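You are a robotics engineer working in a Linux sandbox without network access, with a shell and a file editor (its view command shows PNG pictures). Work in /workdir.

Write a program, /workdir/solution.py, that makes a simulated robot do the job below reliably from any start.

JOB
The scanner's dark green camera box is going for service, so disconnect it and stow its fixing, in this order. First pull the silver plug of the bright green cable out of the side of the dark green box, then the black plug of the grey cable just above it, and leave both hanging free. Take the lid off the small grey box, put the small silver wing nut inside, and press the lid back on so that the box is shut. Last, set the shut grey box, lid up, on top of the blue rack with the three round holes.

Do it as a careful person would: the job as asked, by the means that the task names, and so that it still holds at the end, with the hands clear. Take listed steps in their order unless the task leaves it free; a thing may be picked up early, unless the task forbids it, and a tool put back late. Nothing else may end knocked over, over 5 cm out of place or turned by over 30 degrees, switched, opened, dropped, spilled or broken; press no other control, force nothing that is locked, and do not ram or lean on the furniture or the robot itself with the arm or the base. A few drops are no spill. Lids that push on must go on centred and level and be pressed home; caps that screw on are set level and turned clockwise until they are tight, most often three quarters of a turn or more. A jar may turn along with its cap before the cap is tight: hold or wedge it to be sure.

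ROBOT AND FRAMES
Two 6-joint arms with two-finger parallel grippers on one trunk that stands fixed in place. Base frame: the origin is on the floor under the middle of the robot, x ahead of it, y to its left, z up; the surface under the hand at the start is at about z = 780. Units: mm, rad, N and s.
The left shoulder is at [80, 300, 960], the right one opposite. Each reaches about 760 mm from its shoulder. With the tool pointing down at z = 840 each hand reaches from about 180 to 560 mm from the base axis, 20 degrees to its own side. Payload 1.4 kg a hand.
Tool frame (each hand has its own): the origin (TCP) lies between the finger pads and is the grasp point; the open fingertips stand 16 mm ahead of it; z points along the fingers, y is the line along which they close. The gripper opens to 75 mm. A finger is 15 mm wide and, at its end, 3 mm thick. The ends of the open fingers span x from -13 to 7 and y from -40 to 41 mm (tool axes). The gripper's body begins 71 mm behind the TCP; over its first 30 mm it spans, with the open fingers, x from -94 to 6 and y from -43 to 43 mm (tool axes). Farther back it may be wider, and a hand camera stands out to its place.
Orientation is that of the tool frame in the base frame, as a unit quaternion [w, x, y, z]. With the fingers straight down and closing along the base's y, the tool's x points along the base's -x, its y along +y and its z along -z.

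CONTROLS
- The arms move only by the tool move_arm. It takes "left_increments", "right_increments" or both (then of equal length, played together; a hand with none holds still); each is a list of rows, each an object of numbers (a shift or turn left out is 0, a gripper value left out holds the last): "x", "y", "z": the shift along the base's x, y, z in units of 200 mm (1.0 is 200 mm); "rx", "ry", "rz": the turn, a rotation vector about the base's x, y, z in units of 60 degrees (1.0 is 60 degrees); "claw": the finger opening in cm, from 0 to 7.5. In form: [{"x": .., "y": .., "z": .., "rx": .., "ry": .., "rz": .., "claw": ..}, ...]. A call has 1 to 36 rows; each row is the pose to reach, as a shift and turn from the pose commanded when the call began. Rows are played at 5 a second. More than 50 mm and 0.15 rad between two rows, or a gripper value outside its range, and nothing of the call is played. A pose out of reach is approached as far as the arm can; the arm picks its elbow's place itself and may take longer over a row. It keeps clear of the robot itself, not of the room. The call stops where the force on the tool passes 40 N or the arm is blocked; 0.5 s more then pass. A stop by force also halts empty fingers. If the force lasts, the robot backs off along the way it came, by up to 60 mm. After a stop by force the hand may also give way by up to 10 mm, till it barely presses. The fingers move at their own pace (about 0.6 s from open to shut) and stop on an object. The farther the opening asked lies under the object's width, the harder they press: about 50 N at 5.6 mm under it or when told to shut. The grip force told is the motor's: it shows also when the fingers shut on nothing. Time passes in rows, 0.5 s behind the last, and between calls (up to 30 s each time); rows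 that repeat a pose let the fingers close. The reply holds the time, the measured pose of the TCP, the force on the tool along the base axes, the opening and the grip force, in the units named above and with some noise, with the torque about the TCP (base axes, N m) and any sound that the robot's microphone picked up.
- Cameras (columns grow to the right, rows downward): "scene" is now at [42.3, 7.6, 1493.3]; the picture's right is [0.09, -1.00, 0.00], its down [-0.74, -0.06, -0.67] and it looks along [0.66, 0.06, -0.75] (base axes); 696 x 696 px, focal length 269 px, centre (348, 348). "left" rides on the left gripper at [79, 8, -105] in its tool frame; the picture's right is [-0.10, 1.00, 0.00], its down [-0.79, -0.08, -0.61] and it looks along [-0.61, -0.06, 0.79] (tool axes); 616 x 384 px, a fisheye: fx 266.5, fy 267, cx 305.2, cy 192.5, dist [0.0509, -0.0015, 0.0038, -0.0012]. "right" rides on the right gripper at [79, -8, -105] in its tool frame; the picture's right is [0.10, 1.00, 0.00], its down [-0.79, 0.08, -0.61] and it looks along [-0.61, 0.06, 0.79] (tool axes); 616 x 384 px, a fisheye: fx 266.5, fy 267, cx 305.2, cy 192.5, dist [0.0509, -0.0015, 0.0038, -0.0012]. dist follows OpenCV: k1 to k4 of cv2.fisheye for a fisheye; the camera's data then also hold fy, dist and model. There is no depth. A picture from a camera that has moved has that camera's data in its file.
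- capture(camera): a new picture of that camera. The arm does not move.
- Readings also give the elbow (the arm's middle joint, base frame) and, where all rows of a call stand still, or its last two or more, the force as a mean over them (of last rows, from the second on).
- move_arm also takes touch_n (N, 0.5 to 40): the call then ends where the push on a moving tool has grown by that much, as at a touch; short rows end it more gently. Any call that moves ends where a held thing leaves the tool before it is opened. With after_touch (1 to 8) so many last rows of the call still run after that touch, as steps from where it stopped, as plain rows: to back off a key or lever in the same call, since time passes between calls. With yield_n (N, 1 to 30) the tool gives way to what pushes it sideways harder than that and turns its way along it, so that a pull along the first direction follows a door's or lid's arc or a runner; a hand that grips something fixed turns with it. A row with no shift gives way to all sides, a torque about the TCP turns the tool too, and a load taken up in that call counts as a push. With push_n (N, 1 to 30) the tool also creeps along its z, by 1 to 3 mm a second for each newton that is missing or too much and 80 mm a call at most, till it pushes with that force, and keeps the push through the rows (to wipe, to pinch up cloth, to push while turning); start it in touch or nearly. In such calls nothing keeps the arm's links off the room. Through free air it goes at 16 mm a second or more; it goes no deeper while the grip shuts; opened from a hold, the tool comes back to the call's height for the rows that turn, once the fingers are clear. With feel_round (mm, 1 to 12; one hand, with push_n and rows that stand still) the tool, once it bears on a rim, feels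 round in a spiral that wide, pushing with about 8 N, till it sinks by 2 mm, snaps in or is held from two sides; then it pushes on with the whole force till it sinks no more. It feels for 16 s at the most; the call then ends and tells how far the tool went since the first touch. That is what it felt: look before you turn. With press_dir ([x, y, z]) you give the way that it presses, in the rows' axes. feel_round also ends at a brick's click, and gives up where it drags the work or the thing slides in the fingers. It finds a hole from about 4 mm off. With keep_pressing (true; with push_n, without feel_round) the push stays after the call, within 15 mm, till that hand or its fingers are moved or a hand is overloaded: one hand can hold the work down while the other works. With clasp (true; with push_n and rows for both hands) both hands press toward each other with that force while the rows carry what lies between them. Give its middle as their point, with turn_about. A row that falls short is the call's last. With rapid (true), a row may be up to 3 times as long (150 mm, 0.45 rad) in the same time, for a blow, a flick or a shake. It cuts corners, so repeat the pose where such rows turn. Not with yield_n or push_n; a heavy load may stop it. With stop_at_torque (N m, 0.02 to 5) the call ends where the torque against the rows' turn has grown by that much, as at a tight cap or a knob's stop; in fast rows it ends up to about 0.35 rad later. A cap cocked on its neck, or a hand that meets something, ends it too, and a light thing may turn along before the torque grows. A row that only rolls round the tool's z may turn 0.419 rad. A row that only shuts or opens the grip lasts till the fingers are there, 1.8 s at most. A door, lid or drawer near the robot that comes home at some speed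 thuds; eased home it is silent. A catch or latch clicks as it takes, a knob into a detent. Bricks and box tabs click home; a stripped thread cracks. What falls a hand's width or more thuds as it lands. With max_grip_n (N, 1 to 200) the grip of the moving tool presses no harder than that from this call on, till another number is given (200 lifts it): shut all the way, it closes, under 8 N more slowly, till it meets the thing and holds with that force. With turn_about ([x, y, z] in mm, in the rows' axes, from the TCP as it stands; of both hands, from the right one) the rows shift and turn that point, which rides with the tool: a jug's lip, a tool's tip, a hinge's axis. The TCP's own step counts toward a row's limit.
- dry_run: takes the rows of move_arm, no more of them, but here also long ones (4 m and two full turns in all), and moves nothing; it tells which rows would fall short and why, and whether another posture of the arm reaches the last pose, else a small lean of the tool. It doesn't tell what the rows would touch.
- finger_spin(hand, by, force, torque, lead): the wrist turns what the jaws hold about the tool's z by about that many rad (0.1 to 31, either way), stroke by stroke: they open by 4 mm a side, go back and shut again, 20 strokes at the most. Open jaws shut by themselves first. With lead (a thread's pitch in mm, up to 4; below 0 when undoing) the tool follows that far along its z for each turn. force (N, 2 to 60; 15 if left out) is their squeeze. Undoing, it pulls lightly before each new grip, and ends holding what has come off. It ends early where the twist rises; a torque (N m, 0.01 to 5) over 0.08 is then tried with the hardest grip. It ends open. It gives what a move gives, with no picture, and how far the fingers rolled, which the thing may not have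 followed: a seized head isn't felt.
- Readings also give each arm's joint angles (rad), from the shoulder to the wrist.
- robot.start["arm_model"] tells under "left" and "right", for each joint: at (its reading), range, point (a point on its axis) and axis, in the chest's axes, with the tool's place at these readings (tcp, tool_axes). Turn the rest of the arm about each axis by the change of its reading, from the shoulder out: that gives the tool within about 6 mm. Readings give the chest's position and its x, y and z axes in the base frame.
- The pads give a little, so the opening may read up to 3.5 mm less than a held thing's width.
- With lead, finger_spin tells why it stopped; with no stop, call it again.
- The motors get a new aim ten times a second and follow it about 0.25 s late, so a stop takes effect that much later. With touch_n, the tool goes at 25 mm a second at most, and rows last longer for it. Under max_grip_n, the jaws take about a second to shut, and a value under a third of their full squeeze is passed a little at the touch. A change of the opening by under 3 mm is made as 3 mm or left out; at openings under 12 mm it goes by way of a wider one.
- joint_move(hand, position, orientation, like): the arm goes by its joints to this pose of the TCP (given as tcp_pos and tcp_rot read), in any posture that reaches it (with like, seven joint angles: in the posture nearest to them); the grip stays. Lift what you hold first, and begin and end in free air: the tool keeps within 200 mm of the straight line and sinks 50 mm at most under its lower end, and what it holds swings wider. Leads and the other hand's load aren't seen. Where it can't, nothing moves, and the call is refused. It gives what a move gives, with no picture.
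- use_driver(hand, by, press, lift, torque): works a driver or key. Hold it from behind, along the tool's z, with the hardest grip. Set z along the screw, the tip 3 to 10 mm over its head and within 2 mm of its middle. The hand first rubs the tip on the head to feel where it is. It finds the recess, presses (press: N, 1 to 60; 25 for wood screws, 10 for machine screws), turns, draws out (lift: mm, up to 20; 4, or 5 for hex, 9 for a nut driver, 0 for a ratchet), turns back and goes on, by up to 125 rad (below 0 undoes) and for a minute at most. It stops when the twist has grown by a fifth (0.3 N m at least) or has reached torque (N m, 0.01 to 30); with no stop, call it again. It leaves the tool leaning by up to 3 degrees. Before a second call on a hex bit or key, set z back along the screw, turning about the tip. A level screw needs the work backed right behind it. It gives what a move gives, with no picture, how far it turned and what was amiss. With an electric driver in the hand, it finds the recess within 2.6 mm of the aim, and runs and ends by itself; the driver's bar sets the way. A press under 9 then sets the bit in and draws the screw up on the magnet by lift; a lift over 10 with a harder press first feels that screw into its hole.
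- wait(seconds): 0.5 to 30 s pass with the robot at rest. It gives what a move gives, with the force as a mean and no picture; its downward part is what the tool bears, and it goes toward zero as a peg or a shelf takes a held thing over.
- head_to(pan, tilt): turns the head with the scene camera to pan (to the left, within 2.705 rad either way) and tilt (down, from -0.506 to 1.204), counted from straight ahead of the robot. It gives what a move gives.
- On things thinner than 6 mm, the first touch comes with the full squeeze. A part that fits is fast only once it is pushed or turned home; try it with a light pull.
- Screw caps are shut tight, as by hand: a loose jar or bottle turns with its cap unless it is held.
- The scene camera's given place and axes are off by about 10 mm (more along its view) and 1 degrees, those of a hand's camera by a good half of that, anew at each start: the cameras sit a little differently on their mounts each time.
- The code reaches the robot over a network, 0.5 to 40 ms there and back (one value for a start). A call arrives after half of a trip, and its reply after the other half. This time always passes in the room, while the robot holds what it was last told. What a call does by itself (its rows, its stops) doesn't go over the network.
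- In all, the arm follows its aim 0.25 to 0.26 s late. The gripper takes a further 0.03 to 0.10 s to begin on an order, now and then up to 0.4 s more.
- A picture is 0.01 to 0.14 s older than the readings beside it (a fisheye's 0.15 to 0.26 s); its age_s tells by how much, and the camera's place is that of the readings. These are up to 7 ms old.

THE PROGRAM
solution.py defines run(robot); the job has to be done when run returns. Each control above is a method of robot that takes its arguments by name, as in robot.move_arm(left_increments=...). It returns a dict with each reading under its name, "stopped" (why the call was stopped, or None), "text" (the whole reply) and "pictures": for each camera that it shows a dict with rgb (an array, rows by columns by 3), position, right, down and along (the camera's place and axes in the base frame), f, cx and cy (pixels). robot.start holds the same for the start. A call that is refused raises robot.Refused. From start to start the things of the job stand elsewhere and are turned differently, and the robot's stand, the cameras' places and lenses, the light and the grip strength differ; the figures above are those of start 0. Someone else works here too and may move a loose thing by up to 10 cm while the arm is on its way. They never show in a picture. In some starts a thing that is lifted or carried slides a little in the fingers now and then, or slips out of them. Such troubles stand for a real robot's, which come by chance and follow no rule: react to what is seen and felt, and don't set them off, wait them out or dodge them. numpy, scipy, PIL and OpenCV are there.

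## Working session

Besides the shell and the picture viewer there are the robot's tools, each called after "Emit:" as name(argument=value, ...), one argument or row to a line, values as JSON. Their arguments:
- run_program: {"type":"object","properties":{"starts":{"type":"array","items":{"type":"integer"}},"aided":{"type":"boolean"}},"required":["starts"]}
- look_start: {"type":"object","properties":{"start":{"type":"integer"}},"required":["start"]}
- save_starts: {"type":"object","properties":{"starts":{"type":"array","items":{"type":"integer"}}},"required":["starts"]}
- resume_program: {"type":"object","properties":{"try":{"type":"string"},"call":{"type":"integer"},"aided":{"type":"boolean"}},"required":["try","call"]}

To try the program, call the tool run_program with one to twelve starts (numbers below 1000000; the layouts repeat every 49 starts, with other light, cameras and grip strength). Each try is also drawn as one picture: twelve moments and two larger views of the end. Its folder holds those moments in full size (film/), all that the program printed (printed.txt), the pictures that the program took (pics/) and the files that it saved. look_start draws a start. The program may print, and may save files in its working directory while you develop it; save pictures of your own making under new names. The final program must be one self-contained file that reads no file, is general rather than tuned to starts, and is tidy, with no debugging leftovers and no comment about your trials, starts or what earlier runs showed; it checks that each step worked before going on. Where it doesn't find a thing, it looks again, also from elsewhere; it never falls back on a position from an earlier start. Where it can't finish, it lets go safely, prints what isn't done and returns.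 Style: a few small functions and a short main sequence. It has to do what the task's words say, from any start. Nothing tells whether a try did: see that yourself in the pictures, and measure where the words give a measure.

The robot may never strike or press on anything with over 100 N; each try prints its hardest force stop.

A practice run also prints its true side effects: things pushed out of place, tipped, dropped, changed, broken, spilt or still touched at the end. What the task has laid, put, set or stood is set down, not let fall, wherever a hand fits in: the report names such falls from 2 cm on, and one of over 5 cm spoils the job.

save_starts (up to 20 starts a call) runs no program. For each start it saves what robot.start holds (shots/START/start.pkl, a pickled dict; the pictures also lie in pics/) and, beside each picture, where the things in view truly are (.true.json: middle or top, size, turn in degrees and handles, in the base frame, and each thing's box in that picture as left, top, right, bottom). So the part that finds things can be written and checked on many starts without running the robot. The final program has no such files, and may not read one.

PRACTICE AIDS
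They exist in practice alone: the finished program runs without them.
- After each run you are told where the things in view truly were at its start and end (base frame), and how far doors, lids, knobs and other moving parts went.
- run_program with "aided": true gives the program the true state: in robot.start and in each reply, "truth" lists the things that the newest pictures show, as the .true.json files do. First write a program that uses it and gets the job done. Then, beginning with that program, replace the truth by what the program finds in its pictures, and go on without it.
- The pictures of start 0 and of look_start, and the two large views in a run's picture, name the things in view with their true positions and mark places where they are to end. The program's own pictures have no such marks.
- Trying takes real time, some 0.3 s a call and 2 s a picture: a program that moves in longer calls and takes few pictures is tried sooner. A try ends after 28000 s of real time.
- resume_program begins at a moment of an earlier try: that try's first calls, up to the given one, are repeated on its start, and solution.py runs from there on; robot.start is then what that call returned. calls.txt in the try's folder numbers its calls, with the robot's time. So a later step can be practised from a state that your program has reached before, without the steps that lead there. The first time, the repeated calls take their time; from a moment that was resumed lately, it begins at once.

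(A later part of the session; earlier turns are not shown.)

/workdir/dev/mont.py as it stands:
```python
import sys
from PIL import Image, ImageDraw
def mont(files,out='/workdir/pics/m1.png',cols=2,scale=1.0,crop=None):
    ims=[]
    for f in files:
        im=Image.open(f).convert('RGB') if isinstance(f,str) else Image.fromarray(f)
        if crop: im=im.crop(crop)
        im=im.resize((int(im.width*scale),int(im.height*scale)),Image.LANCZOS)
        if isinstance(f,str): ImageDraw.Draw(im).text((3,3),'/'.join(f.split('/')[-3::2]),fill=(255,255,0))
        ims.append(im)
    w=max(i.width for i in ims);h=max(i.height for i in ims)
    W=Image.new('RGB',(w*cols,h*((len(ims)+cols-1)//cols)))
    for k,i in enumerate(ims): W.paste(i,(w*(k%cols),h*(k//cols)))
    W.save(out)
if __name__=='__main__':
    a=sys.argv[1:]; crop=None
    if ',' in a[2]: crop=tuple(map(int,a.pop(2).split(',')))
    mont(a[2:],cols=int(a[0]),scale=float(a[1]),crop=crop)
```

View /workdir/dev/retry2.png

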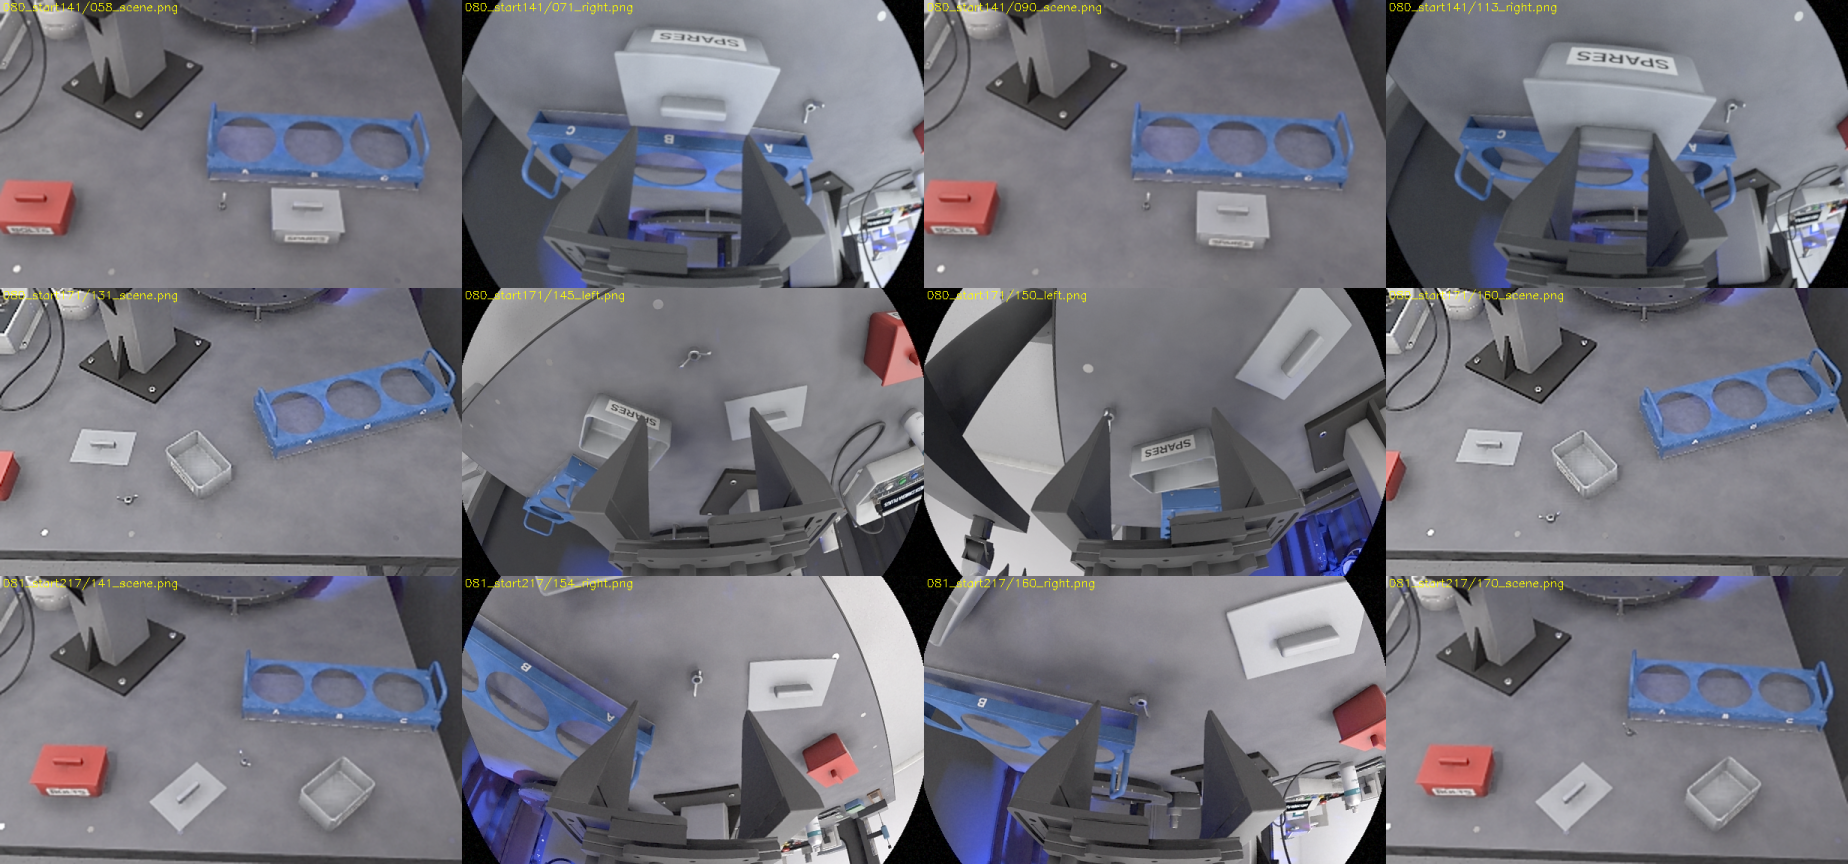

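Emit:
run_program(
  starts=[246,248,250,251,253,255,257,259,261,262,264,265],
)

```text
start 246: the program ran to its end; ended at 366 s after 269 calls; force stops 0; side effects: none; picture: runs/082_start246/film.png
truly, at the start (base frame, mm): data plug middle [600.0, 226.0, 1226.0], turned -120.0 degrees; trigger plug middle [609.0, 231.0, 1268.0], turned -120.0 degrees; parts box middle [348.0, -50.0, 802.0], turned -90.0 degrees; wing nut middle [393.0, 142.0, 790.0], turned -44.0 degrees; blue component rack middle [591.0, -80.0, 830.0], turned 110.0 degrees; parts box lid middle [348.0, 400.0, 835.0], turned -90.0 degrees; parts box middle [348.0, 400.0, 802.0], turned -90.0 degrees; parts box lid middle [348.0, -50.0, 835.0], turned -90.0 degrees; black scanner lead middle [712.0, 447.0, 937.0]; spray can button middle [605.0, 615.0, 927.0], slid to -0.0 (shut 0.0, open 4.0); matting spray can middle [605.0, 615.0, 848.0], turned -90.0 degrees; black link cable middle [657.0, 389.0, 1161.0]; green data cable middle [604.0, 291.0, 1241.0]; camera box data socket middle [629.0, 209.0, 1226.0], slid to -0.0 (shut 0.0, open 0.0); grey trigger cable middle [604.0, 282.0, 1270.0]
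truly, at the end (base frame, mm): data plug middle [603.0, 245.0, 1178.0], turned -128.0 degrees; trigger plug middle [605.0, 251.0, 1234.0], turned -125.0 degrees; parts box middle [574.0, -24.0, 848.0], turned -49.0 degrees; blue component rack middle [591.0, -80.0, 830.0], turned 110.0 degrees; parts box lid middle [348.0, 400.0, 835.0], turned -90.0 degrees; parts box middle [348.0, 400.0, 802.0], turned -90.0 degrees; gauge block middle [370.0, 770.0, 794.0], turned -85.0 degrees; gauge block tray middle [370.0, 835.0, 784.0], turned -90.0 degrees
truly, parts that move: spray can button slides from 0 (shut) to 4 (open) mm: -0 at the start, -0 to -0 on the way, -0 at the end; camera box data socket slides from 0 (shut) to 0 (open) mm: -0 at the start, -0 to -0 on the way, 0 at the end; camera box trigger socket slides from 0 (shut) to 0 (open) mm: 0 at the start, 0 to 0 on the way, 0 at the end
The job is done.

start 248: the program ran to its end; ended at 376 s after 271 calls; force stops 0; side effects: none; picture: runs/082_start248/film.png
truly, at the start (base frame, mm): data plug middle [700.0, 176.0, 1226.0], turned -120.0 degrees; trigger plug middle [709.0, 181.0, 1268.0], turned -120.0 degrees; parts box middle [461.0, -100.0, 802.0], turned -90.0 degrees; wing nut middle [568.0, 76.0, 790.0], turned -82.0 degrees; blue component rack middle [706.0, -293.0, 830.0], turned 90.0 degrees; parts box lid middle [461.0, 350.0, 835.0], turned -90.0 degrees; parts box middle [461.0, 350.0, 802.0], turned -90.0 degrees; parts box lid middle [461.0, -100.0, 835.0], turned -90.0 degrees; spray can button middle [705.0, 565.0, 927.0], slid to -0.0 (shut 0.0, open 4.0); matting spray can middle [705.0, 565.0, 848.0], turned -90.0 degrees; black scanner lead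 middle [812.0, 397.0, 937.0]; gauge block middle [470.0, 720.0, 794.0], turned -85.0 degrees
truly, at the end (base frame, mm): data plug middle [703.0, 195.0, 1178.0], turned -128.0 degrees; trigger plug middle [707.0, 202.0, 1226.0], turned -128.0 degrees; parts box middle [694.0, -351.0, 848.0], turned -100.0 degrees; wing nut middle [695.0, -365.0, 840.0], turned -98.0 degrees; blue component rack middle [706.0, -293.0, 830.0], turned 90.0 degrees; gauge block middle [470.0, 720.0, 794.0], turned -85.0 degrees
truly, parts that move: spray can button slides from 0 (shut) to 4 (open) mm: -0 at the start, -0 to -0 on the way, -0 at the end; camera box data socket slides from 0 (shut) to 0 (open) mm: -0 at the start, -0 to -0 on the way, 0 at the end; camera box trigger socket slides from 0 (shut) to 0 (open) mm: 0 at the start, 0 to 0 on the way, 0 at the end
The job is done.

start 250: the program ran to its end; ended at 490 s after 354 calls; force stops 0; side effects: none; picture: runs/082_start250/film.png
truly, at the start (base frame, mm): data plug middle [700.0, 276.0, 1226.0], turned -120.0 degrees; trigger plug middle [709.0, 281.0, 1268.0], turned -120.0 degrees; parts box middle [550.0, 0.0, 802.0], turned -90.0 degrees; wing nut middle [631.0, 70.0, 790.0], turned -169.0 degrees; blue component rack middle [831.0, -197.0, 830.0], turned 125.0 degrees; parts box lid middle [550.0, 450.0, 835.0], turned -90.0 degrees; parts box middle [550.0, 450.0, 802.0], turned -90.0 degrees; parts box lid middle [550.0, 0.0, 835.0], turned -90.0 degrees
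truly, at the end (base frame, mm): data plug middle [703.0, 295.0, 1178.0], turned -128.0 degrees; trigger plug middle [706.0, 300.0, 1233.0], turned -125.0 degrees; parts box middle [772.0, -164.0, 848.0], turned -77.0 degrees; wing nut middle [783.0, -136.0, 836.0], turned -53.0 degrees; blue component rack middle [831.0, -197.0, 830.0], turned 124.0 degrees
truly, parts that move: camera box data socket slides from 0 (shut) to 0 (open) mm: -0 at the start, -0 to -0 on the way, 0 at the end; camera box trigger socket slides from 0 (shut) to 0 (open) mm: 0 at the start, 0 to 0 on the way, 0 at the end
Could not put the wing nut in the box: the wing nut is not where it was seen
Could not set the box on the rack: a move ended early: stopped in row 1 (right hand): the held thing left the tool; the commanded pose is now the measured one
The job is done.

start 251: the program ran to its end; ended at 392 s after 269 calls; force stops 0; side effects: none; picture: runs/082_start251/film.png
truly, at the start (base frame, mm): data plug middle [650.0, 276.0, 1226.0], turned -120.0 degrees; trigger plug middle [659.0, 281.0, 1268.0], turned -120.0 degrees; parts box middle [460.0, 119.0, 802.0], turned -90.0 degrees; wing nut middle [493.0, 251.0, 790.0], turned -93.0 degrees; blue component rack middle [640.0, -4.0, 830.0], turned 78.0 degrees; parts box lid middle [460.0, 119.0, 835.0], turned -90.0 degrees; parts box lid middle [460.0, 569.0, 835.0], turned -90.0 degrees; parts box middle [460.0, 569.0, 802.0], turned -90.0 degrees; black scanner lead middle [762.0, 497.0, 937.0]; black link cable middle [707.0, 439.0, 1161.0]; green data cable middle [654.0, 341.0, 1241.0]; camera box data socket middle [679.0, 259.0, 1226.0], slid to -0.0 (shut 0.0, open 0.0); spray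 can button middle [655.0, 665.0, 927.0], slid to -0.0 (shut 0.0, open 4.0); matting spray can middle [655.0, 665.0, 848.0], turned -90.0 degrees
truly, at the end (base frame, mm): data plug middle [653.0, 295.0, 1178.0], turned -128.0 degrees; trigger plug middle [657.0, 301.0, 1232.0], turned -124.0 degrees; parts box middle [659.0, 51.0, 848.0], turned -112.0 degrees; blue component rack middle [640.0, -4.0, 830.0], turned 78.0 degrees; parts box lid middle [460.0, 569.0, 835.0], turned -90.0 degrees; parts box middle [460.0, 569.0, 802.0], turned -90.0 degrees; gauge block middle [420.0, 820.0, 794.0], turned -85.0 degrees
truly, parts that move: camera box data socket slides from 0 (shut) to 0 (open) mm: -0 at the start, -0 to -0 on the way, 0 at the end; spray can button slides from 0 (shut) to 4 (open) mm: -0 at the start, -0 to -0 on the way, -0 at the end; camera box trigger socket slides from 0 (shut) to 0 (open) mm: 0 at the start, 0 to 0 on the way, 0 at the end
The job is done.

start 253: the program ran to its end; ended at 452 s after 312 calls; force stops 0; side effects: none; picture: runs/082_start253/film.png
truly, at the start (base frame, mm): data plug middle [650.0, 176.0, 1226.0], turned -120.0 degrees; trigger plug middle [659.0, 181.0, 1268.0], turned -120.0 degrees; parts box middle [460.0, -247.0, 802.0], turned -90.0 degrees; wing nut middle [594.0, -49.0, 790.0], turned -77.0 degrees; blue component rack middle [714.0, -304.0, 830.0], turned -58.0 degrees; parts box lid middle [460.0, -247.0, 835.0], turned -90.0 degrees; parts box lid middle [460.0, 203.0, 835.0], turned -90.0 degrees; parts box middle [460.0, 203.0, 802.0], turned -90.0 degrees; matting spray can middle [655.0, 565.0, 848.0], turned -90.0 degrees; spray can button middle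 [655.0, 565.0, 927.0], slid to -0.0 (shut 0.0, open 4.0); black scanner lead middle [762.0, 397.0, 937.0]; black link cable middle [707.0, 339.0, 1161.0]; gauge block middle [420.0, 720.0, 794.0], turned -85.0 degrees; green data cable middle [654.0, 241.0, 1241.0]
truly, at the end (base frame, mm): data plug middle [653.0, 195.0, 1178.0], turned -128.0 degrees; trigger plug middle [655.0, 201.0, 1232.0], turned -127.0 degrees; parts box middle [435.0, -211.0, 802.0], turned -49.0 degrees; wing nut middle [671.0, -44.0, 790.0], turned -77.0 degrees; blue component rack middle [714.0, -304.0, 830.0], turned -58.0 degrees; gauge block middle [420.0, 720.0, 794.0], turned -85.0 degrees; gauge block middle [420.0, 785.0, 791.0], turned -89.0 degrees; gauge block tray middle [420.0, 785.0, 784.0], turned -90.0 degrees
truly, parts that move: spray can button slides from 0 (shut) to 4 (open) mm: -0 at the start, -0 to -0 on the way, -0 at the end; camera box data socket slides from 0 (shut) to 0 (open) mm: -0 at the start, -0 to -0 on the way, 0 at the end; camera box trigger socket slides from 0 (shut) to 0 (open) mm: 0 at the start, 0 to 0 on the way, 0 at the end
Could not take the lid off the box: a move ended early: stopped in row 6 (right hand): the held thing left the tool; the commanded pose is now the measured one
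Could not put the wing nut in the box: the wing nut is not where it was seen
Could not put the wing nut in the box: it is out of reach
Could not put the wing nut in the box: it is out of reach
Could not put the wing nut in the box: it is out of reach
Could not put the wing nut in the box: it is out of reach
Could not put the wing nut in the box: it is out of reach
Could not put the wing nut in the box: it is out of reach
Could not put the wing nut in the box: it is out of reach
Not done: put the wing nut in the box; press the lid on; set the box on the rack

start 255: the program ran to its end; ended at 398 s after 253 calls; force stops 0; side effects: none; picture: runs/082_start255/film.png
truly, at the start (base frame, mm): data plug middle [600.0, 176.0, 1226.0], turned -120.0 degrees; trigger plug middle [609.0, 181.0, 1268.0], turned -120.0 degrees; parts box middle [327.0, -100.0, 802.0], turned -90.0 degrees; wing nut middle [363.0, 79.0, 790.0], turned -44.0 degrees; blue component rack middle [663.0, -185.0, 830.0], turned -127.0 degrees; parts box lid middle [327.0, 350.0, 835.0], turned -90.0 degrees; parts box middle [327.0, 350.0, 802.0], turned -90.0 degrees; parts box lid middle [327.0, -100.0, 835.0], turned -90.0 degrees; black scanner lead middle [712.0, 397.0, 937.0]; matting spray can middle [605.0, 565.0, 848.0], turned -90.0 degrees; spray can button middle [605.0, 565.0, 927.0], slid to -0.0 (shut 0.0, open 4.0); black link cable middle [657.0, 339.0, 1161.0]; green data cable middle [604.0, 241.0, 1241.0]; camera box data socket middle [629.0, 159.0, 1226.0], slid to -0.0 (shut 0.0, open 0.0); grey trigger cable middle [604.0, 232.0, 1270.0]; dusting brush middle [620.0, 665.0, 788.0], turned -2.0 degrees
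truly, at the end (base frame, mm): data plug middle [603.0, 195.0, 1178.0], turned -128.0 degrees; trigger plug middle [606.0, 202.0, 1232.0], turned -125.0 degrees; parts box middle [627.0, -233.0, 848.0], turned -87.0 degrees; wing nut middle [624.0, -236.0, 840.0], turned -86.0 degrees; blue component rack middle [663.0, -185.0, 830.0], turned -127.0 degrees; gauge block middle [370.0, 720.0, 794.0], turned -85.0 degrees; parts box lid middle [327.0, 350.0, 835.0], turned -90.0 degrees; parts box middle [327.0, 350.0, 802.0], turned -90.0 degrees; gauge block middle [370.0, 785.0, 791.0], turned -89.0 degrees; gauge block tray middle [370.0, 785.0, 784.0], turned -90.0 degrees; gauge block middle [370.0, 850.0, 789.0], turned -93.0 degrees
truly, parts that move: spray can button slides from 0 (shut) to 4 (open) mm: -0 at the start, -0 to -0 on the way, -0 at the end; camera box data socket slides from 0 (shut) to 0 (open) mm: -0 at the start, -0 to -0 on the way, 0 at the end; camera box trigger socket slides from 0 (shut) to 0 (open) mm: 0 at the start, 0 to 0 on the way, 0 at the end
The job is done.

start 257: the program ran to its end; ended at 388 s after 260 calls; force stops 0; side effects: none; picture: runs/082_start257/film.png
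truly, at the start (base frame, mm): data plug middle [650.0, 226.0, 1226.0], turned -120.0 degrees; trigger plug middle [659.0, 231.0, 1268.0], turned -120.0 degrees; parts box middle [460.0, -164.0, 802.0], turned -90.0 degrees; wing nut middle [504.0, -88.0, 790.0], turned 180.0 degrees; blue component rack middle [777.0, -280.0, 830.0], turned -70.0 degrees; parts box lid middle [460.0, 286.0, 835.0], turned -90.0 degrees; parts box middle [460.0, 286.0, 802.0], turned -90.0 degrees; parts box lid middle [460.0, -164.0, 835.0], turned -90.0 degrees; black scanner lead middle [762.0, 447.0, 937.0]; spray can button middle [655.0, 615.0, 927.0], slid to -0.0 (shut 0.0, open 4.0); matting spray can middle [655.0, 615.0, 848.0], turned -90.0 degrees; black link cable middle [707.0, 389.0, 1161.0]; green data cable middle [654.0, 291.0, 1241.0]; camera box data socket middle [679.0, 209.0, 1226.0], slid to -0.0 (shut 0.0, open 0.0)
truly, at the end (base frame, mm): data plug middle [653.0, 245.0, 1178.0], turned -128.0 degrees; trigger plug middle [654.0, 248.0, 1232.0], turned -127.0 degrees; parts box middle [755.0, -222.0, 848.0], turned -90.0 degrees; wing nut middle [751.0, -223.0, 840.0], turned -178.0 degrees; blue component rack middle [777.0, -280.0, 830.0], turned -70.0 degrees
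truly, parts that move: spray can button slides from 0 (shut) to 4 (open) mm: -0 at the start, -0 to -0 on the way, -0 at the end; camera box data socket slides from 0 (shut) to 0 (open) mm: -0 at the start, -0 to -0 on the way, 0 at the end; camera box trigger socket slides from 0 (shut) to 0 (open) mm: 0 at the start, 0 to 0 on the way, 0 at the end
The job is done.

start 259: the program ran to its end; ended at 389 s after 251 calls; force stops 0; side effects: none; picture: runs/082_start259/film.png
truly, at the start (base frame, mm): data plug middle [650.0, 226.0, 1226.0], turned -120.0 degrees; trigger plug middle [659.0, 231.0, 1268.0], turned -120.0 degrees; parts box middle [499.0, -50.0, 802.0], turned -90.0 degrees; wing nut middle [524.0, 103.0, 790.0], turned -93.0 degrees; blue component rack middle [662.0, -203.0, 830.0], turned 4.0 degrees; parts box lid middle [499.0, 400.0, 835.0], turned -90.0 degrees; parts box middle [499.0, 400.0, 802.0], turned -90.0 degrees; parts box lid middle [499.0, -50.0, 835.0], turned -90.0 degrees; black scanner lead middle [762.0, 447.0, 937.0]; spray can button middle [655.0, 615.0, 927.0], slid to -0.0 (shut 0.0, open 4.0); matting spray can middle [655.0, 615.0, 848.0], turned -90.0 degrees; black link cable middle [707.0, 389.0, 1161.0]; green data cable middle [654.0, 291.0, 1241.0]
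truly, at the end (base frame, mm): data plug middle [653.0, 245.0, 1178.0], turned -128.0 degrees; trigger plug middle [656.0, 249.0, 1231.0], turned -126.0 degrees; parts box middle [600.0, -208.0, 848.0], turned -85.0 degrees; wing nut middle [602.0, -209.0, 840.0], turned -84.0 degrees; blue component rack middle [662.0, -203.0, 830.0], turned 4.0 degrees; gauge block middle [420.0, 770.0, 794.0], turned -85.0 degrees
truly, parts that move: spray can button slides from 0 (shut) to 4 (open) mm: -0 at the start, -0 to -0 on the way, -0 at the end; camera box data socket slides from 0 (shut) to 0 (open) mm: -0 at the start, -0 to -0 on the way, 0 at the end; camera box trigger socket slides from 0 (shut) to 0 (open) mm: 0 at the start, 0 to 0 on the way, 0 at the end
The job is done.

start 261: the program ran to its end; ended at 454 s after 287 calls; force stops 0; side effects: none; picture: runs/082_start261/film.png
truly, at the start (base frame, mm): data plug middle [650.0, 276.0, 1226.0], turned -120.0 degrees; trigger plug middle [659.0, 281.0, 1268.0], turned -120.0 degrees; parts box middle [460.0, -136.0, 802.0], turned -90.0 degrees; wing nut middle [518.0, -110.0, 790.0], turned 90.0 degrees; blue component rack middle [717.0, -244.0, 830.0], turned 74.0 degrees; parts box lid middle [460.0, 314.0, 835.0], turned -90.0 degrees; parts box middle [460.0, 314.0, 802.0], turned -90.0 degrees; parts box lid middle [460.0, -136.0, 835.0], turned -90.0 degrees; black scanner lead middle [762.0, 497.0, 937.0]; black link cable middle [707.0, 439.0, 1161.0]; green data cable middle [654.0, 341.0, 1241.0]; camera box data socket middle [679.0, 259.0, 1226.0], slid to -0.0 (shut 0.0, open 0.0)
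truly, at the end (base frame, mm): data plug middle [653.0, 295.0, 1178.0], turned -129.0 degrees; trigger plug middle [655.0, 299.0, 1233.0], turned -125.0 degrees; parts box middle [692.0, -296.0, 848.0], turned 174.0 degrees; blue component rack middle [717.0, -244.0, 830.0], turned 74.0 degrees
truly, parts that move: camera box data socket slides from 0 (shut) to 0 (open) mm: -0 at the start, -0 to -0 on the way, 0 at the end; camera box trigger socket slides from 0 (shut) to 0 (open) mm: 0 at the start, 0 to 0 on the way, 0 at the end; spray can button slides from 0 (shut) to 4 (open) mm: -0 at the start, -0 to -0 on the way, -0 at the end
Could not put the wing nut in the box: the wing nut is not where it was seen
The job is done.

start 262: the program ran to its end; ended at 367 s after 264 calls; force stops 0; side effects: none; picture: runs/082_start262/film.png
truly, at the start (base frame, mm): data plug middle [650.0, 176.0, 1226.0], turned -120.0 degrees; trigger plug middle [659.0, 181.0, 1268.0], turned -120.0 degrees; parts box middle [499.0, -100.0, 802.0], turned -90.0 degrees; wing nut middle [458.0, 69.0, 790.0], turned 92.0 degrees; blue component rack middle [656.0, -324.0, 830.0], turned -16.0 degrees; parts box lid middle [499.0, 350.0, 835.0], turned -90.0 degrees; parts box middle [499.0, 350.0, 802.0], turned -90.0 degrees; parts box lid middle [499.0, -100.0, 835.0], turned -90.0 degrees; spray can button middle [655.0, 565.0, 927.0], slid to -0.0 (shut 0.0, open 4.0); matting spray can middle [655.0, 565.0, 848.0], turned -90.0 degrees; black scanner lead middle [762.0, 397.0, 937.0]; black link cable middle [707.0, 339.0, 1161.0]; gauge block middle [420.0, 720.0, 794.0], turned -85.0 degrees; green data cable middle [654.0, 241.0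, 1241.0]
truly, at the end (base frame, mm): data plug middle [653.0, 195.0, 1178.0], turned -128.0 degrees; trigger plug middle [656.0, 200.0, 1231.0], turned -126.0 degrees; parts box middle [601.0, -307.0, 848.0], turned -95.0 degrees; wing nut middle [600.0, -311.0, 840.0], turned 85.0 degrees; blue component rack middle [656.0, -324.0, 830.0], turned -16.0 degrees; gauge block middle [420.0, 720.0, 794.0], turned -85.0 degrees; gauge block middle [420.0, 785.0, 791.0], turned -89.0 degrees; gauge block tray middle [420.0, 785.0, 784.0], turned -90.0 degrees
truly, parts that move: spray can button slides from 0 (shut) to 4 (open) mm: -0 at the start, -0 to -0 on the way, -0 at the end; camera box data socket slides from 0 (shut) to 0 (open) mm: -0 at the start, -0 to -0 on the way, 0 at the end; camera box trigger socket slides from 0 (shut) to 0 (open) mm: 0 at the start, 0 to 0 on the way, 0 at the end
The job is done.

start 264: the program ran to its end; ended at 381 s after 267 calls; force stops 0; side effects: none; picture: runs/082_start264/film.png
truly, at the start (base frame, mm): data plug middle [650.0, 176.0, 1226.0], turned -120.0 degrees; trigger plug middle [659.0, 181.0, 1268.0], turned -120.0 degrees; parts box middle [408.0, -100.0, 802.0], turned -90.0 degrees; wing nut middle [498.0, 12.0, 790.0], turned 23.0 degrees; blue component rack middle [741.0, -227.0, 830.0], turned -12.0 degrees; parts box lid middle [408.0, 350.0, 835.0], turned -90.0 degrees; parts box middle [408.0, 350.0, 802.0], turned -90.0 degrees; parts box lid middle [408.0, -100.0, 835.0], turned -90.0 degrees; spray can button middle [655.0, 565.0, 927.0], slid to -0.0 (shut 0.0, open 4.0); matting spray can middle [655.0, 565.0, 848.0], turned -90.0 degrees; black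 scanner lead middle [762.0, 397.0, 937.0]; black link cable middle [707.0, 339.0, 1161.0]; gauge block middle [420.0, 720.0, 794.0], turned -85.0 degrees; green data cable middle [654.0, 241.0, 1241.0]
truly, at the end (base frame, mm): data plug middle [653.0, 195.0, 1178.0], turned -128.0 degrees; trigger plug middle [654.0, 199.0, 1234.0], turned -126.0 degrees; parts box middle [676.0, -226.0, 848.0], turned -60.0 degrees; wing nut middle [670.0, -228.0, 840.0], turned 31.0 degrees; blue component rack middle [741.0, -227.0, 830.0], turned -12.0 degrees; gauge block middle [420.0, 720.0, 794.0], turned -85.0 degrees
truly, parts that move: spray can button slides from 0 (shut) to 4 (open) mm: -0 at the start, -0 to -0 on the way, -0 at the end; camera box data socket slides from 0 (shut) to 0 (open) mm: -0 at the start, -0 to -0 on the way, 0 at the end; camera box trigger socket slides from 0 (shut) to 0 (open) mm: 0 at the start, 0 to 0 on the way, 0 at the end
The job is done.

start 265: the program ran to its end; ended at 401 s after 288 calls; force stops 0; side effects: none; picture: runs/082_start265/film.png
truly, at the start (base frame, mm): data plug middle [650.0, 226.0, 1226.0], turned -120.0 degrees; trigger plug middle [659.0, 231.0, 1268.0], turned -120.0 degrees; parts box middle [460.0, -183.0, 802.0], turned -90.0 degrees; wing nut middle [383.0, -77.0, 790.0], turned -152.0 degrees; blue component rack middle [580.0, -332.0, 830.0], turned -3.0 degrees; parts box lid middle [460.0, 267.0, 835.0], turned -90.0 degrees; parts box middle [460.0, 267.0, 802.0], turned -90.0 degrees; parts box lid middle [460.0, -183.0, 835.0], turned -90.0 degrees; black scanner lead middle [762.0, 447.0, 937.0]; spray can button middle [655.0, 615.0, 927.0],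 slid to -0.0 (shut 0.0, open 4.0); matting spray can middle [655.0, 615.0, 848.0], turned -90.0 degrees; black link cable middle [707.0, 389.0, 1161.0]; green data cable middle [654.0, 291.0, 1241.0]; camera box data socket middle [679.0, 209.0, 1226.0], slid to -0.0 (shut 0.0, open 0.0)
truly, at the end (base frame, mm): data plug middle [653.0, 245.0, 1178.0], turned -128.0 degrees; trigger plug middle [656.0, 250.0, 1233.0], turned -125.0 degrees; parts box middle [520.0, -327.0, 848.0], turned -94.0 degrees; blue component rack middle [580.0, -332.0, 830.0], turned -4.0 degrees
truly, parts that move: spray can button slides from 0 (shut) to 4 (open) mm: -0 at the start, -0 to -0 on the way, -0 at the end; camera box data socket slides from 0 (shut) to 0 (open) mm: -0 at the start, -0 to -0 on the way, 0 at the end; camera box trigger socket slides from 0 (shut) to 0 (open) mm: 0 at the start, 0 to 0 on the way, 0 at the end
Could not put the wing nut in the box: the wing nut is not where it was seen
The job is done.
```

```bash
cd /workdir && cat dev/d.py dev/dbg.py dev/r.sh dev/ed.py; ls shots | tr '\n' ' '; ls shots/8 shots/8/pics
```

```text
import pickle, os, sys, glob, json, time; sys.path.insert(0,'/workdir/dev')
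for _f in sorted(glob.glob('/workdir/src/*.py'))+['/workdir/dev/x.py']: exec(compile(open(_f).read(),_f,'exec'))
from mont import mont
def draw(view,items,scale=2,gamma=0.65,crop=None,text=''):
    im=cv2.resize((255*(view.rgb/255)**gamma).astype(np.uint8),None,fx=scale,fy=scale,interpolation=cv2.INTER_CUBIC)
    for (sh,T),c in zip(items,((255,0,0),(0,255,0),(255,255,0),(0,255,255),(255,0,255))*3):
        P=place(T,sh.edges(place(inv(T),view.pose[:3,3]))[0][:,0] if hasattr(sh,'edges') else sh)
        for u in (view.project(P)+.5)*scale-.5:
            if np.abs(u).max()<1e4: cv2.circle(im,(int(round(u[0])),int(round(u[1]))),1 if scale>=2 else 0,c,-1)
    if crop:
        if len(crop)==2:
            sh,T=items[0]; P=place(T,sh.edges(place(inv(T),view.pose[:3,3]))[0][:,0] if hasattr(sh,'edges') else sh); m=view.project(P).mean(0)
            x=int(np.clip(m[0]-crop[0]/2,0,view.rgb.shape[1]-crop[0])); y=int(np.clip(m[1]-crop[1]/2,0,view.rgb.shape[0]-crop[1])); crop=(x,y,x+crop[0],y+crop[1])
        a=[int(c*scale) for c in crop]; im=im[a[1]:a[3],a[0]:a[2]].copy()
    cv2.putText(im,text,(3,12),0,.42,(255,255,0),1)
    return im
def shot(i): return pickle.load(open(f'/workdir/shots/{i}/start.pkl','rb')), json.load(open(f'/workdir/shots/{i}/pics/000_scene.true.json'))['things']
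def bundle(views,make,par,psig,spans=(6,4,3,2,2),research=True):
    """views: list of [view, guess, spread, offset]; make(par)->list of shapes"""
    par=np.array(par,float); p0=par.copy()
    for it,span in enumerate(spans):
        C=[]
        shs=make(par); ds=[make(par+np.eye(len(par))[k]*.05) for k in range(len(par))]
        H=np.diag(1/np.array(psig,float)**2); g=H@(p0-par); back=[]
        for V in views:
            v,G,sp,off=V
            if off is None or (research and it<2): off=V[3]=search(v,shs[0],G,np.array(sp,float),np.random.default_rng(0))
            T=nudged(G,off); eye=place(inv(T),v.pose[:3,3]); A=[];B=[];r=[]
            for si,sh in enumerate(shs):
                E,sg=sh.edges(eye); px,n=v.drawn(place(T,E)); st=np.arange(-span,span+.1,.25)[:,None]
                c=signed(v.contrast(sh.channel,px+st[...,None]*n,n),sg); pk=c[1:-1]*(c[1:-1]>=np.maximum(c[2:],c[:-2])); k=np.argmax(pk*np.exp(-.5*(st[1:-1]/span)**2),0)
                w=np.clip(pk[k,np.arange(len(E))]/.04-.5,0,1); d=st[1:-1][k][:,0]; w=w/np.sqrt(1+(d*3/span)**2)
                P=np.vstack([p for p,_ in sh.parts]); Jp=[]
                own=[]
                for e in E:
                    t=unit(e[1]-e[0]); s=(P-e[0])@t; dd=norm(P-e[0]-s[:,None]*t,axis=1)
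                    own.append((np.argmin(dd+1e3*(s>0)),np.argmin(dd+1e3*(s<=0))))
                own=np.array(own); la=norm(P[own[:,0]]-E[:,0],axis=1); lb=norm(P[own[:,1]]-E[:,0],axis=1); f=(la/(la+lb+1e-9))[:,None]
                for dsh in ds:
                    D=np.vstack([p for p,_ in dsh[si].parts])-P
                    Jp.append(((v.project(place(T,E[:,0]+D[own[:,0]]*(1-f)+D[own[:,1]]*f))-px)*n).sum(1)/.05)
                Jo=[((v.project(place(nudged(G,off+np.eye(6)[k]*.01),E[:,0]))-px)*n).sum(1)/.01 for k in range(6)]
                A.append(np.array(Jp).T*w[:,None]);B.append(np.array(Jo).T*w[:,None]);r.append(d*w)
            A=np.vstack(A+[np.zeros((6,len(par)))]);B=np.vstack(B+[np.diag(1/np.array(sp,float))]);r=np.concatenate(r+[-off/sp])
            Bi=np.linalg.pinv(B); Ar=A-B@(Bi@A); H+=Ar.T@Ar; g+=Ar.T@r; back.append((V,Bi,A,r))
        dp=np.linalg.solve(H,g); par+=dp
        for V,Bi,A,r in back: V[3]=V[3]+Bi@(r-A@dp)
        print(span,par,np.mean([np.std(b[3]) for b in back]).round(2))
    return par
def loadpic(f):
    from PIL import Image
    p=json.load(open(f.rsplit('.',1)[0]+'.json')); p['rgb']=np.array(Image.open(f).convert('RGB')); return p
def surveys():
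    out=[]
    for d in sorted(glob.glob('/workdir/runs/0[12]*/log.pkl')):
        if int(d.split('/')[3][:3])>=15:
            for tag,r in pickle.load(open(d,'rb')):
                if tag=='survey': out.append((d.split('/')[3],r['pictures']['scene'],r['truth']))
    return out+[(f's{i}',shot(i)[0]['pictures']['scene'],shot(i)[1]) for i in range(35)]
def fits(pattern):
    """recorded fits: yields (file, view, record)"""
    for f in sorted(glob.glob('/workdir/runs/'+pattern+'.pkl')):
        run=f.split('/d/')[0]; n=int(f.split('/d/')[1][:3]); r=pickle.load(open(f,'rb'))
        try: p=pickle.load(open(f'{run}/d/{n:03d}.pic','rb'))
        except FileNotFoundError:
            caps=[int(l.split()[0]) for l in open(run+'/calls.txt') if 'capture' in l]
            if n not in caps: continue
            p=loadpic([g for g in sorted(glob.glob(run+'/pics/*.png')) if '/000_' not in g][caps.index(n)])
        v=View(p,r['pose']); m=np.unpackbits(r['nan'])[:v.rgb[...,0].size].reshape(v.rgb.shape[:2])>0
        for c in v.channels.values(): c[m]=np.nan
        yield f[14:-4],v,r
def state(path):
    class U(pickle.Unpickler):
        def persistent_load(s,i): return None if i=='robot' else {t.name:t for t in(LID,SHUT_BOX,OPEN_BOX,RACK,NUT)}[i]
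    return U(open('/workdir/runs/'+path,'rb')).load()
def chart(d,text=''):
    im=np.full((400,620,3),255,np.uint8)
    def put(P,c,r):
        for p in np.reshape(P,(-1,3)): cv2.circle(im,(int(350-p[1]/2),int(520-p[0]/2)),r,c,-1)
    put(d['clutter'],(0,0,0),0); put(d['spots'],(0,180,0),1); put(place(d['scanner'],SCANNER_BULK)[place(d['scanner'],SCANNER_BULK)[:,2]<900],(200,100,0),1)
    for t,T in d['poses'].items(): put(place(T,t.bulk),(0,0,255),0)
    put([s[:3,3] for s in d['specks']],(255,0,0),2); cv2.putText(im,text,(3,12),0,.45,(0,0,0),1); return im
def tile(ims,cols):
    from PIL import Image
    h,w=max(i.shape[0] for i in ims),max(i.shape[1] for i in ims); W=Image.new('RGB',(w*cols,h*-(-len(ims)//cols)))
    for k,im in enumerate(ims): W.paste(Image.fromarray(np.ascontiguousarray(im)),(k%cols*w,k//cols*h))
    W.save('/workdir/pics/m1.png')


# ======== development hooks
import pickle, time, os, sys, traceback
np.set_printoptions(precision=1,suppress=True,linewidth=200)
_T0=time.process_time(); _D={'n':0,'clock':0,'truth':[],'k':0}
def log(*a):
    with open('log.txt','a') as f: print(f"[{_D['n']} {_D['clock']:.0f}s]",*a,file=f)
def pr(T): return f"{T[:3,3]} {Rotation.from_matrix(T[:3,:3]).as_euler('xyz',degrees=True)}"
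_NAMES={'parts box':'box','parts box lid':'lid','wing nut':'nut','blue component rack':'rack'}
class Proxy:
    def __init__(s,r): s._r=r; s.start=r.start; s.Refused=r.Refused
    def __getattr__(s,name):
        f=getattr(s._r,name)
        def g(**k):
            _D['n']+=1; r=f(**k); _D['clock']=r.get('clock',_D['clock'])
            if name=='move_arm':
                with open('moves.txt','a') as fm:
                    for sd in('left','right'):
                        if sd+'_increments' in k: print(_D['n'],sd[0],len(k[sd+'_increments']),' '.join(f'{x:.3f}' for i,x in enumerate(r[sd+'_joint angles']) if i!=2),'|',*[round(x) for x in r[sd+'_tcp_pos']],'| F',*[round(x) for x in r[sd+'_contact_force']],'w',r[sd+'_grip_width'],sys._getframe(2).f_code.co_name,sys._getframe(3).f_code.co_name,sys._getframe(4).f_code.co_name,file=fm)
            if r.get('stopped') or 'heard' in r or 'out of reach' in r['text']: log('   note',r.get('stopped'),r.get('heard'),[x[:30] for x in r if 'out of' in x])
            if name=='capture': os.makedirs('d',exist_ok=True); pickle.dump({**list(r['pictures'].values())[0],'truth':r.get('truth')},open(f"d/{_D['n']:03d}.pic",'wb'))
            if name=='capture' and 'truth' in r:
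                t=' | '.join(f"{_NAMES[t['name']]} {[round(c) for c in t['centre']]} {t.get('yaw')} {t.get('tilt')}" for t in r['truth'] if t['name'] in _NAMES and (t['name'],tuple(t['centre']),t.get('yaw'),t.get('tilt')) not in _D['truth'])
                _D['truth']+=[(t['name'],tuple(t['centre']),t.get('yaw'),t.get('tilt')) for t in r['truth'] if t['name'] in _NAMES]
                if t: log('   TRUE',t)
            return r
        return g
def dump(view,shape,T,text):
    im=(255*(view.rgb/255)**.7).astype(np.uint8).copy(); P=shape if isinstance(shape,np.ndarray) else shape.edges(place(inv(T),view.pose[:3,3]))[0][:,0]
    for u in view.project(place(T,P)):
        if np.abs(u).max()<1e4: cv2.circle(im,(int(round(u[0])),int(round(u[1]))),0,(255,0,0),-1)
    _D['k']+=1; os.makedirs('d',exist_ok=True); cv2.imwrite(f"d/{_D['n']:03d}_{_D['k']:02d}{text}.jpg",im[...,::-1]); return f"d/{_D['n']:03d}_{_D['k']:02d}{text}"
_SH={id(s):t.name.replace(" ","") for t in(LID,SHUT_BOX,OPEN_BOX,RACK) for s in(t.shape,t.distant)}; _SH[id(SCANNER)]='scanner'
_fit=fit
def fit(view,shape,guess,spread,**kw):
    T,q=_fit(view,shape,guess,spread,**kw)
    if id(shape) in _SH:
        n=_SH[id(shape)]; log('  fit',sys._getframe(1).f_code.co_name,n,f'q={q:.2f}',*change(guess,T),'at',T[:3,3].round(),round(bearing(T[:3,0])))
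        f=dump(view,shape,T,n); pickle.dump(dict(pose=view.pose,nan=np.packbits(np.isnan(view.channels['tone'])),guess=guess,spread=spread,T=T,q=q,who=sys._getframe(1).f_code.co_name),open(f+'.pkl','wb'))
    return T,q
_fn=find_bore
def find_bore(view,near,span):
    T,s=_fn(view,near,span); log('  nut',f's={s:.2f}',T[:3,3]-near,'at',T[:3,3].round(),round(bearing(T[:3,0])))
    f=dump(view,np.array([[0,0,9],[17,0,19],[-17,0,19],[25,0,19],[-25,0,19]]),T,'nut'); pickle.dump(dict(pose=view.pose,nan=np.packbits(np.isnan(view.channels['tone'])),guess=near,spread=span,T=T,q=s,who=''),open(f+'.pkl','wb')); return T,s
def _short(x):
    if isinstance(x,Hand): return x.side
    if isinstance(x,Thing): return x.name
    if isinstance(x,np.ndarray) and x.shape==(4,4): return pr(x)
    if isinstance(x,tuple): return '('+', '.join(map(_short,x))+')'
    return f'{x:.2f}' if isinstance(x,(float,np.floating)) else str(x) if isinstance(x,(int,str,np.bool_)) else ''
def _trace(owner,name):
    f=getattr(owner,name) if owner else globals()[name]
    def g(*a,**k):
        t=time.process_time(); r=f(*a,**k); h=[x for x in a if isinstance(x,Hand)]
        log(' ',name,*filter(None,map(_short,a)),'->',_short(r),*(['| now',pr(h[0].pose),'w',h[0].width] if h and name!='sight' else []),*(['| off',*change(h[0].told,h[0].pose)] if name=='sight' else []),f'cpu {time.process_time()-t:.1f}' if time.process_time()-t>2 else '')
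        return r
    setattr(owner,name,g) if owner else globals().__setitem__(name,g)
for _o,_n in ((None,'hover'),(Room,'cheapest'),(Hand,'sight'),(Hand,'close_on'),(Hand,'release'),(None,'stands_open'),(None,'set_down'),(None,'prise'),(Scene,'take_in'),(None,'glint'),(None,'find_nut')): _trace(_o,_n)
class _P(pickle.Pickler):
    def persistent_id(s,o):
        if isinstance(o,Proxy): return 'robot'
        if isinstance(o,Thing): return o.name
        if o is Scene or o is Hand: return o.__name__
_attempt=attempt
def attempt(scene,what,step):
    log('STEP',what)
    if what!='let go': _P(open(f"state_{_D['n']}.pkl",'wb')).dump((what,{**scene.__dict__,'hands':[{**h.__dict__,'reply':{}} for h in scene.hands]}))
    def logged(s):
        try: step(s)
        except Exception as e: log('FAILED',repr(e),[f.name for f in traceback.extract_tb(e.__traceback__) if f.name not in('g','logged')]); raise
    return _attempt(scene,what,logged)
_run=run
def run(robot):
    robot=Proxy(robot)
    if not RESUME: _run(robot)
    else:
        u=pickle.Unpickler(open(f'/workdir/runs/{RESUME[0]}/state_{RESUME[1]}.pkl','rb'))
        class U(pickle.Unpickler):
            def persistent_load(s,i): return robot if i=='robot' else {t.name:t for t in(LID,SHUT_BOX,OPEN_BOX,RACK,NUT)}[i]
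        what,d=U(open(f'/workdir/runs/{RESUME[0]}/state_{RESUME[1]}.pkl','rb')).load(); _D['n']=RESUME[1]
        scene=Scene.__new__(Scene); scene.__dict__.update(d); scene.hands=[Hand.__new__(Hand) for _ in range(2)]
        for h,x in zip(scene.hands,d['hands']): h.__dict__.update(x)
        for w,step in STEPS[[w for w,_ in STEPS].index(what):][:RESUME[2] if len(RESUME)>2 else 9]:
            if not persist(scene,w,step): print('gave up',w); break
    if 'truth' in robot.start: robot.capture(camera='scene')
    log('END cpu',round(time.process_time()-_T0))
TRIES=5
def rel(hand,goal=None,tag=''):
    r=hand.robot.capture(camera=hand.side); p=hand.pose[:3,3]
    b,l=[min([t for t in r['truth'] if t['name']==n] or [None],key=lambda t:t and norm(t['centre']-p)) for n in('parts box','parts box lid')]
    log('REL',tag,*(change(goal,hand.pose) if goal is not None else []),'|',(np.array(l['centre'])-b['centre'],l['yaw']-b['yaw'],l['tilt'],b['tilt'],b['centre']) if b and l else None)
_prise=prise
def prise(scene,hand):
    global play; helper=scene.other(hand)
    _P(open(f"prise_{_D['n']}.pkl",'wb')).dump([{**h.__dict__,'reply':{k:v for k,v in h.reply.items() if k!='pictures'}} for h in (hand,helper)])
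    box=hand.pose@hand.held; g=hand.pose; p0=play; rows=[]
    def pl(aims,*a,**k):
        p0(aims,*a,**k)
        if len(aims)==2: rows.append(np.r_[place(inv(hand.pose@hand.held)@helper.pose,[0,0,15])+[55*helper.sign,0,22],(inv(box)@hand.pose@hand.held)[[0,2],3]])
    play=pl
    try: return _prise(scene,hand)
    finally: play=p0; log('BRACE',len(rows)-1,*[''.join(f'{x:.0f},' for x in r) for r in rows[:-1]])
def hands_at(robot,path):
    class U(pickle.Unpickler):
        def persistent_load(s,i): return robot if i=='robot' else {t.name:t for t in(LID,SHUT_BOX,OPEN_BOX,RACK,NUT)}[i]
    H=[Hand.__new__(Hand) for _ in range(2)]
    for h,x in zip(H,U(open('/workdir/runs/'+path,'rb')).load()): h.__dict__.update(x)
    return H
_press=press_lid
def press_lid(scene,hand):
    rc=hand.reach; n=[]
    def reach(g,*a): rc(g,*a); n.append(1); len(n)==2 and log('REL',change(g,hand.pose)[0].round())
    hand.reach=reach
    try: _press(scene,hand)
    finally: del hand.reach
DROP={}; DROPS={}
_move=Arm.move
def _mv(self,goal,*a,**k):
    n=getattr(self.load,'name',None); key=next(((n,f.name) for f in traceback.extract_stack() if (n,f.name) in DROP),None) if DROP else None
    if key and norm(change(self.pose,goal)[0][:2])>60:
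        _move(self,self.between(self.pose,goal,DROP.pop(key)),*a,**k); log('DROP',pr(self.pose)); self.grip(75); self.grip(0); raise Failed('dropped')
    _move(self,goal,*a,**k)
Arm.move=_mv
_r1=run
def run(robot):
    if DROPS: DROP.update(DROPS.get(round([t for t in robot.start['truth'] if 'component rack' in t['name']][0]['centre'][1]),{}))
    _r1(robot)
#!/bin/bash
for d in /workdir/runs/$1_start*; do echo -n "== ${d##*start}: "; grep -h "note\|FAILED\|END\|glint\|BRACE\|REL\|sight rack\|shelve_box rack\|DROP" $d/log.txt | grep -v "^.*\]   sight" | sed -E 's/ +/ /g; s/ [0-9]+s\]/]/; s/.*note None (pop|snap) \[\]/\1/; s/.*BRACE ([0-9]+).*/B\1/; s/.*glint .*-> /g/; s/; the commanded pose is now the measured one//; s/stopped in row//; s/.*REL //; s/.*fit (sight|shelve_box) rack q=([^ ]*) (\[[^]]*\]).*/rack \2 \3/; s/FAILED Failed\((.*)\) \[.*/F \1/; s/a move ended early: //; s/the force on the tool passed.*stop\)/FORCE/; s/\.[0-9]?([] ])/\1/g; s/-0/0/g' | cut -c1-110 | tr '\n' ' '; echo; done
import glob
def sub(a,b,all=False):
    fs=[f for f in glob.glob('/workdir/src/*.py') if a in open(f).read()]
    assert len(fs)==1 or (all and fs),(fs,a)
    for f in fs:
        s=open(f).read(); assert all or s.count(a)==1,(s.count(a),a); open(f,'w').write(s.replace(a,b))
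def between(a,z,b):
    fs=[f for f in glob.glob('/workdir/src/*.py') if a in open(f).read()]; assert len(fs)==1,(fs,a)
    s=open(fs[0]).read(); i=s.index(a); j=s.index(z,i+1) if z else len(s); open(fs[0],'w').write(s[:i]+b+s[j:])
0 1 10 11 12 13 14 15 16 17 18 19 2 20 21 22 23 24 25 26 27 28 29 3 30 31 32 33 34 4 5 6 7 8 9 shots/8:
pics
start.pkl

shots/8/pics:
000_left.json
000_left.png
000_left.true.json
000_right.json
000_right.png
000_right.true.json
000_scene.json
000_scene.png
000_scene.true.json
```

```bash
cd /workdir && ls runs/082_start253/pics/*.png | xargs -n1 basename | tr '\n' ' '; echo; ls runs/082_start250/pics/*.png | xargs -n1 basename | tr '\n' ' '
```

```text
000_left.png 000_right.png 000_scene.png 007_left.png 012_left.png 027_left.png 031_left.png 055_scene.png 065_right.png 069_right.png 077_right.png 093_scene.png 103_right.png 107_right.png 115_right.png 131_left.png 149_right.png 166_scene.png 174_right.png 179_right.png 184_right.png 194_scene.png 202_right.png 207_right.png 217_scene.png 224_right.png 230_right.png 239_scene.png 246_right.png 253_right.png 262_scene.png 269_right.png 274_right.png 284_scene.png 292_right.png 300_right.png 309_scene.png 316_right.png 321_right.png 331_scene.png 339_right.png 344_right.png 
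000_left.png 000_right.png 000_scene.png 007_left.png 012_left.png 028_left.png 032_left.png 054_scene.png 065_right.png 073_right.png 086_right.png 104_left.png 125_right.png 144_scene.png 152_left.png 158_left.png 166_left.png 176_scene.png 184_left.png 190_left.png 197_left.png 224_scene.png 231_right.png 237_scene.png 244_right.png 247_right.png 259_right.png 278_right.png 294_scene.png 305_right.png 311_right.png 314_right.png 336_scene.png 344_right.png 351_right.png 355_right.png 373_scene.png 396_scene.png 
```

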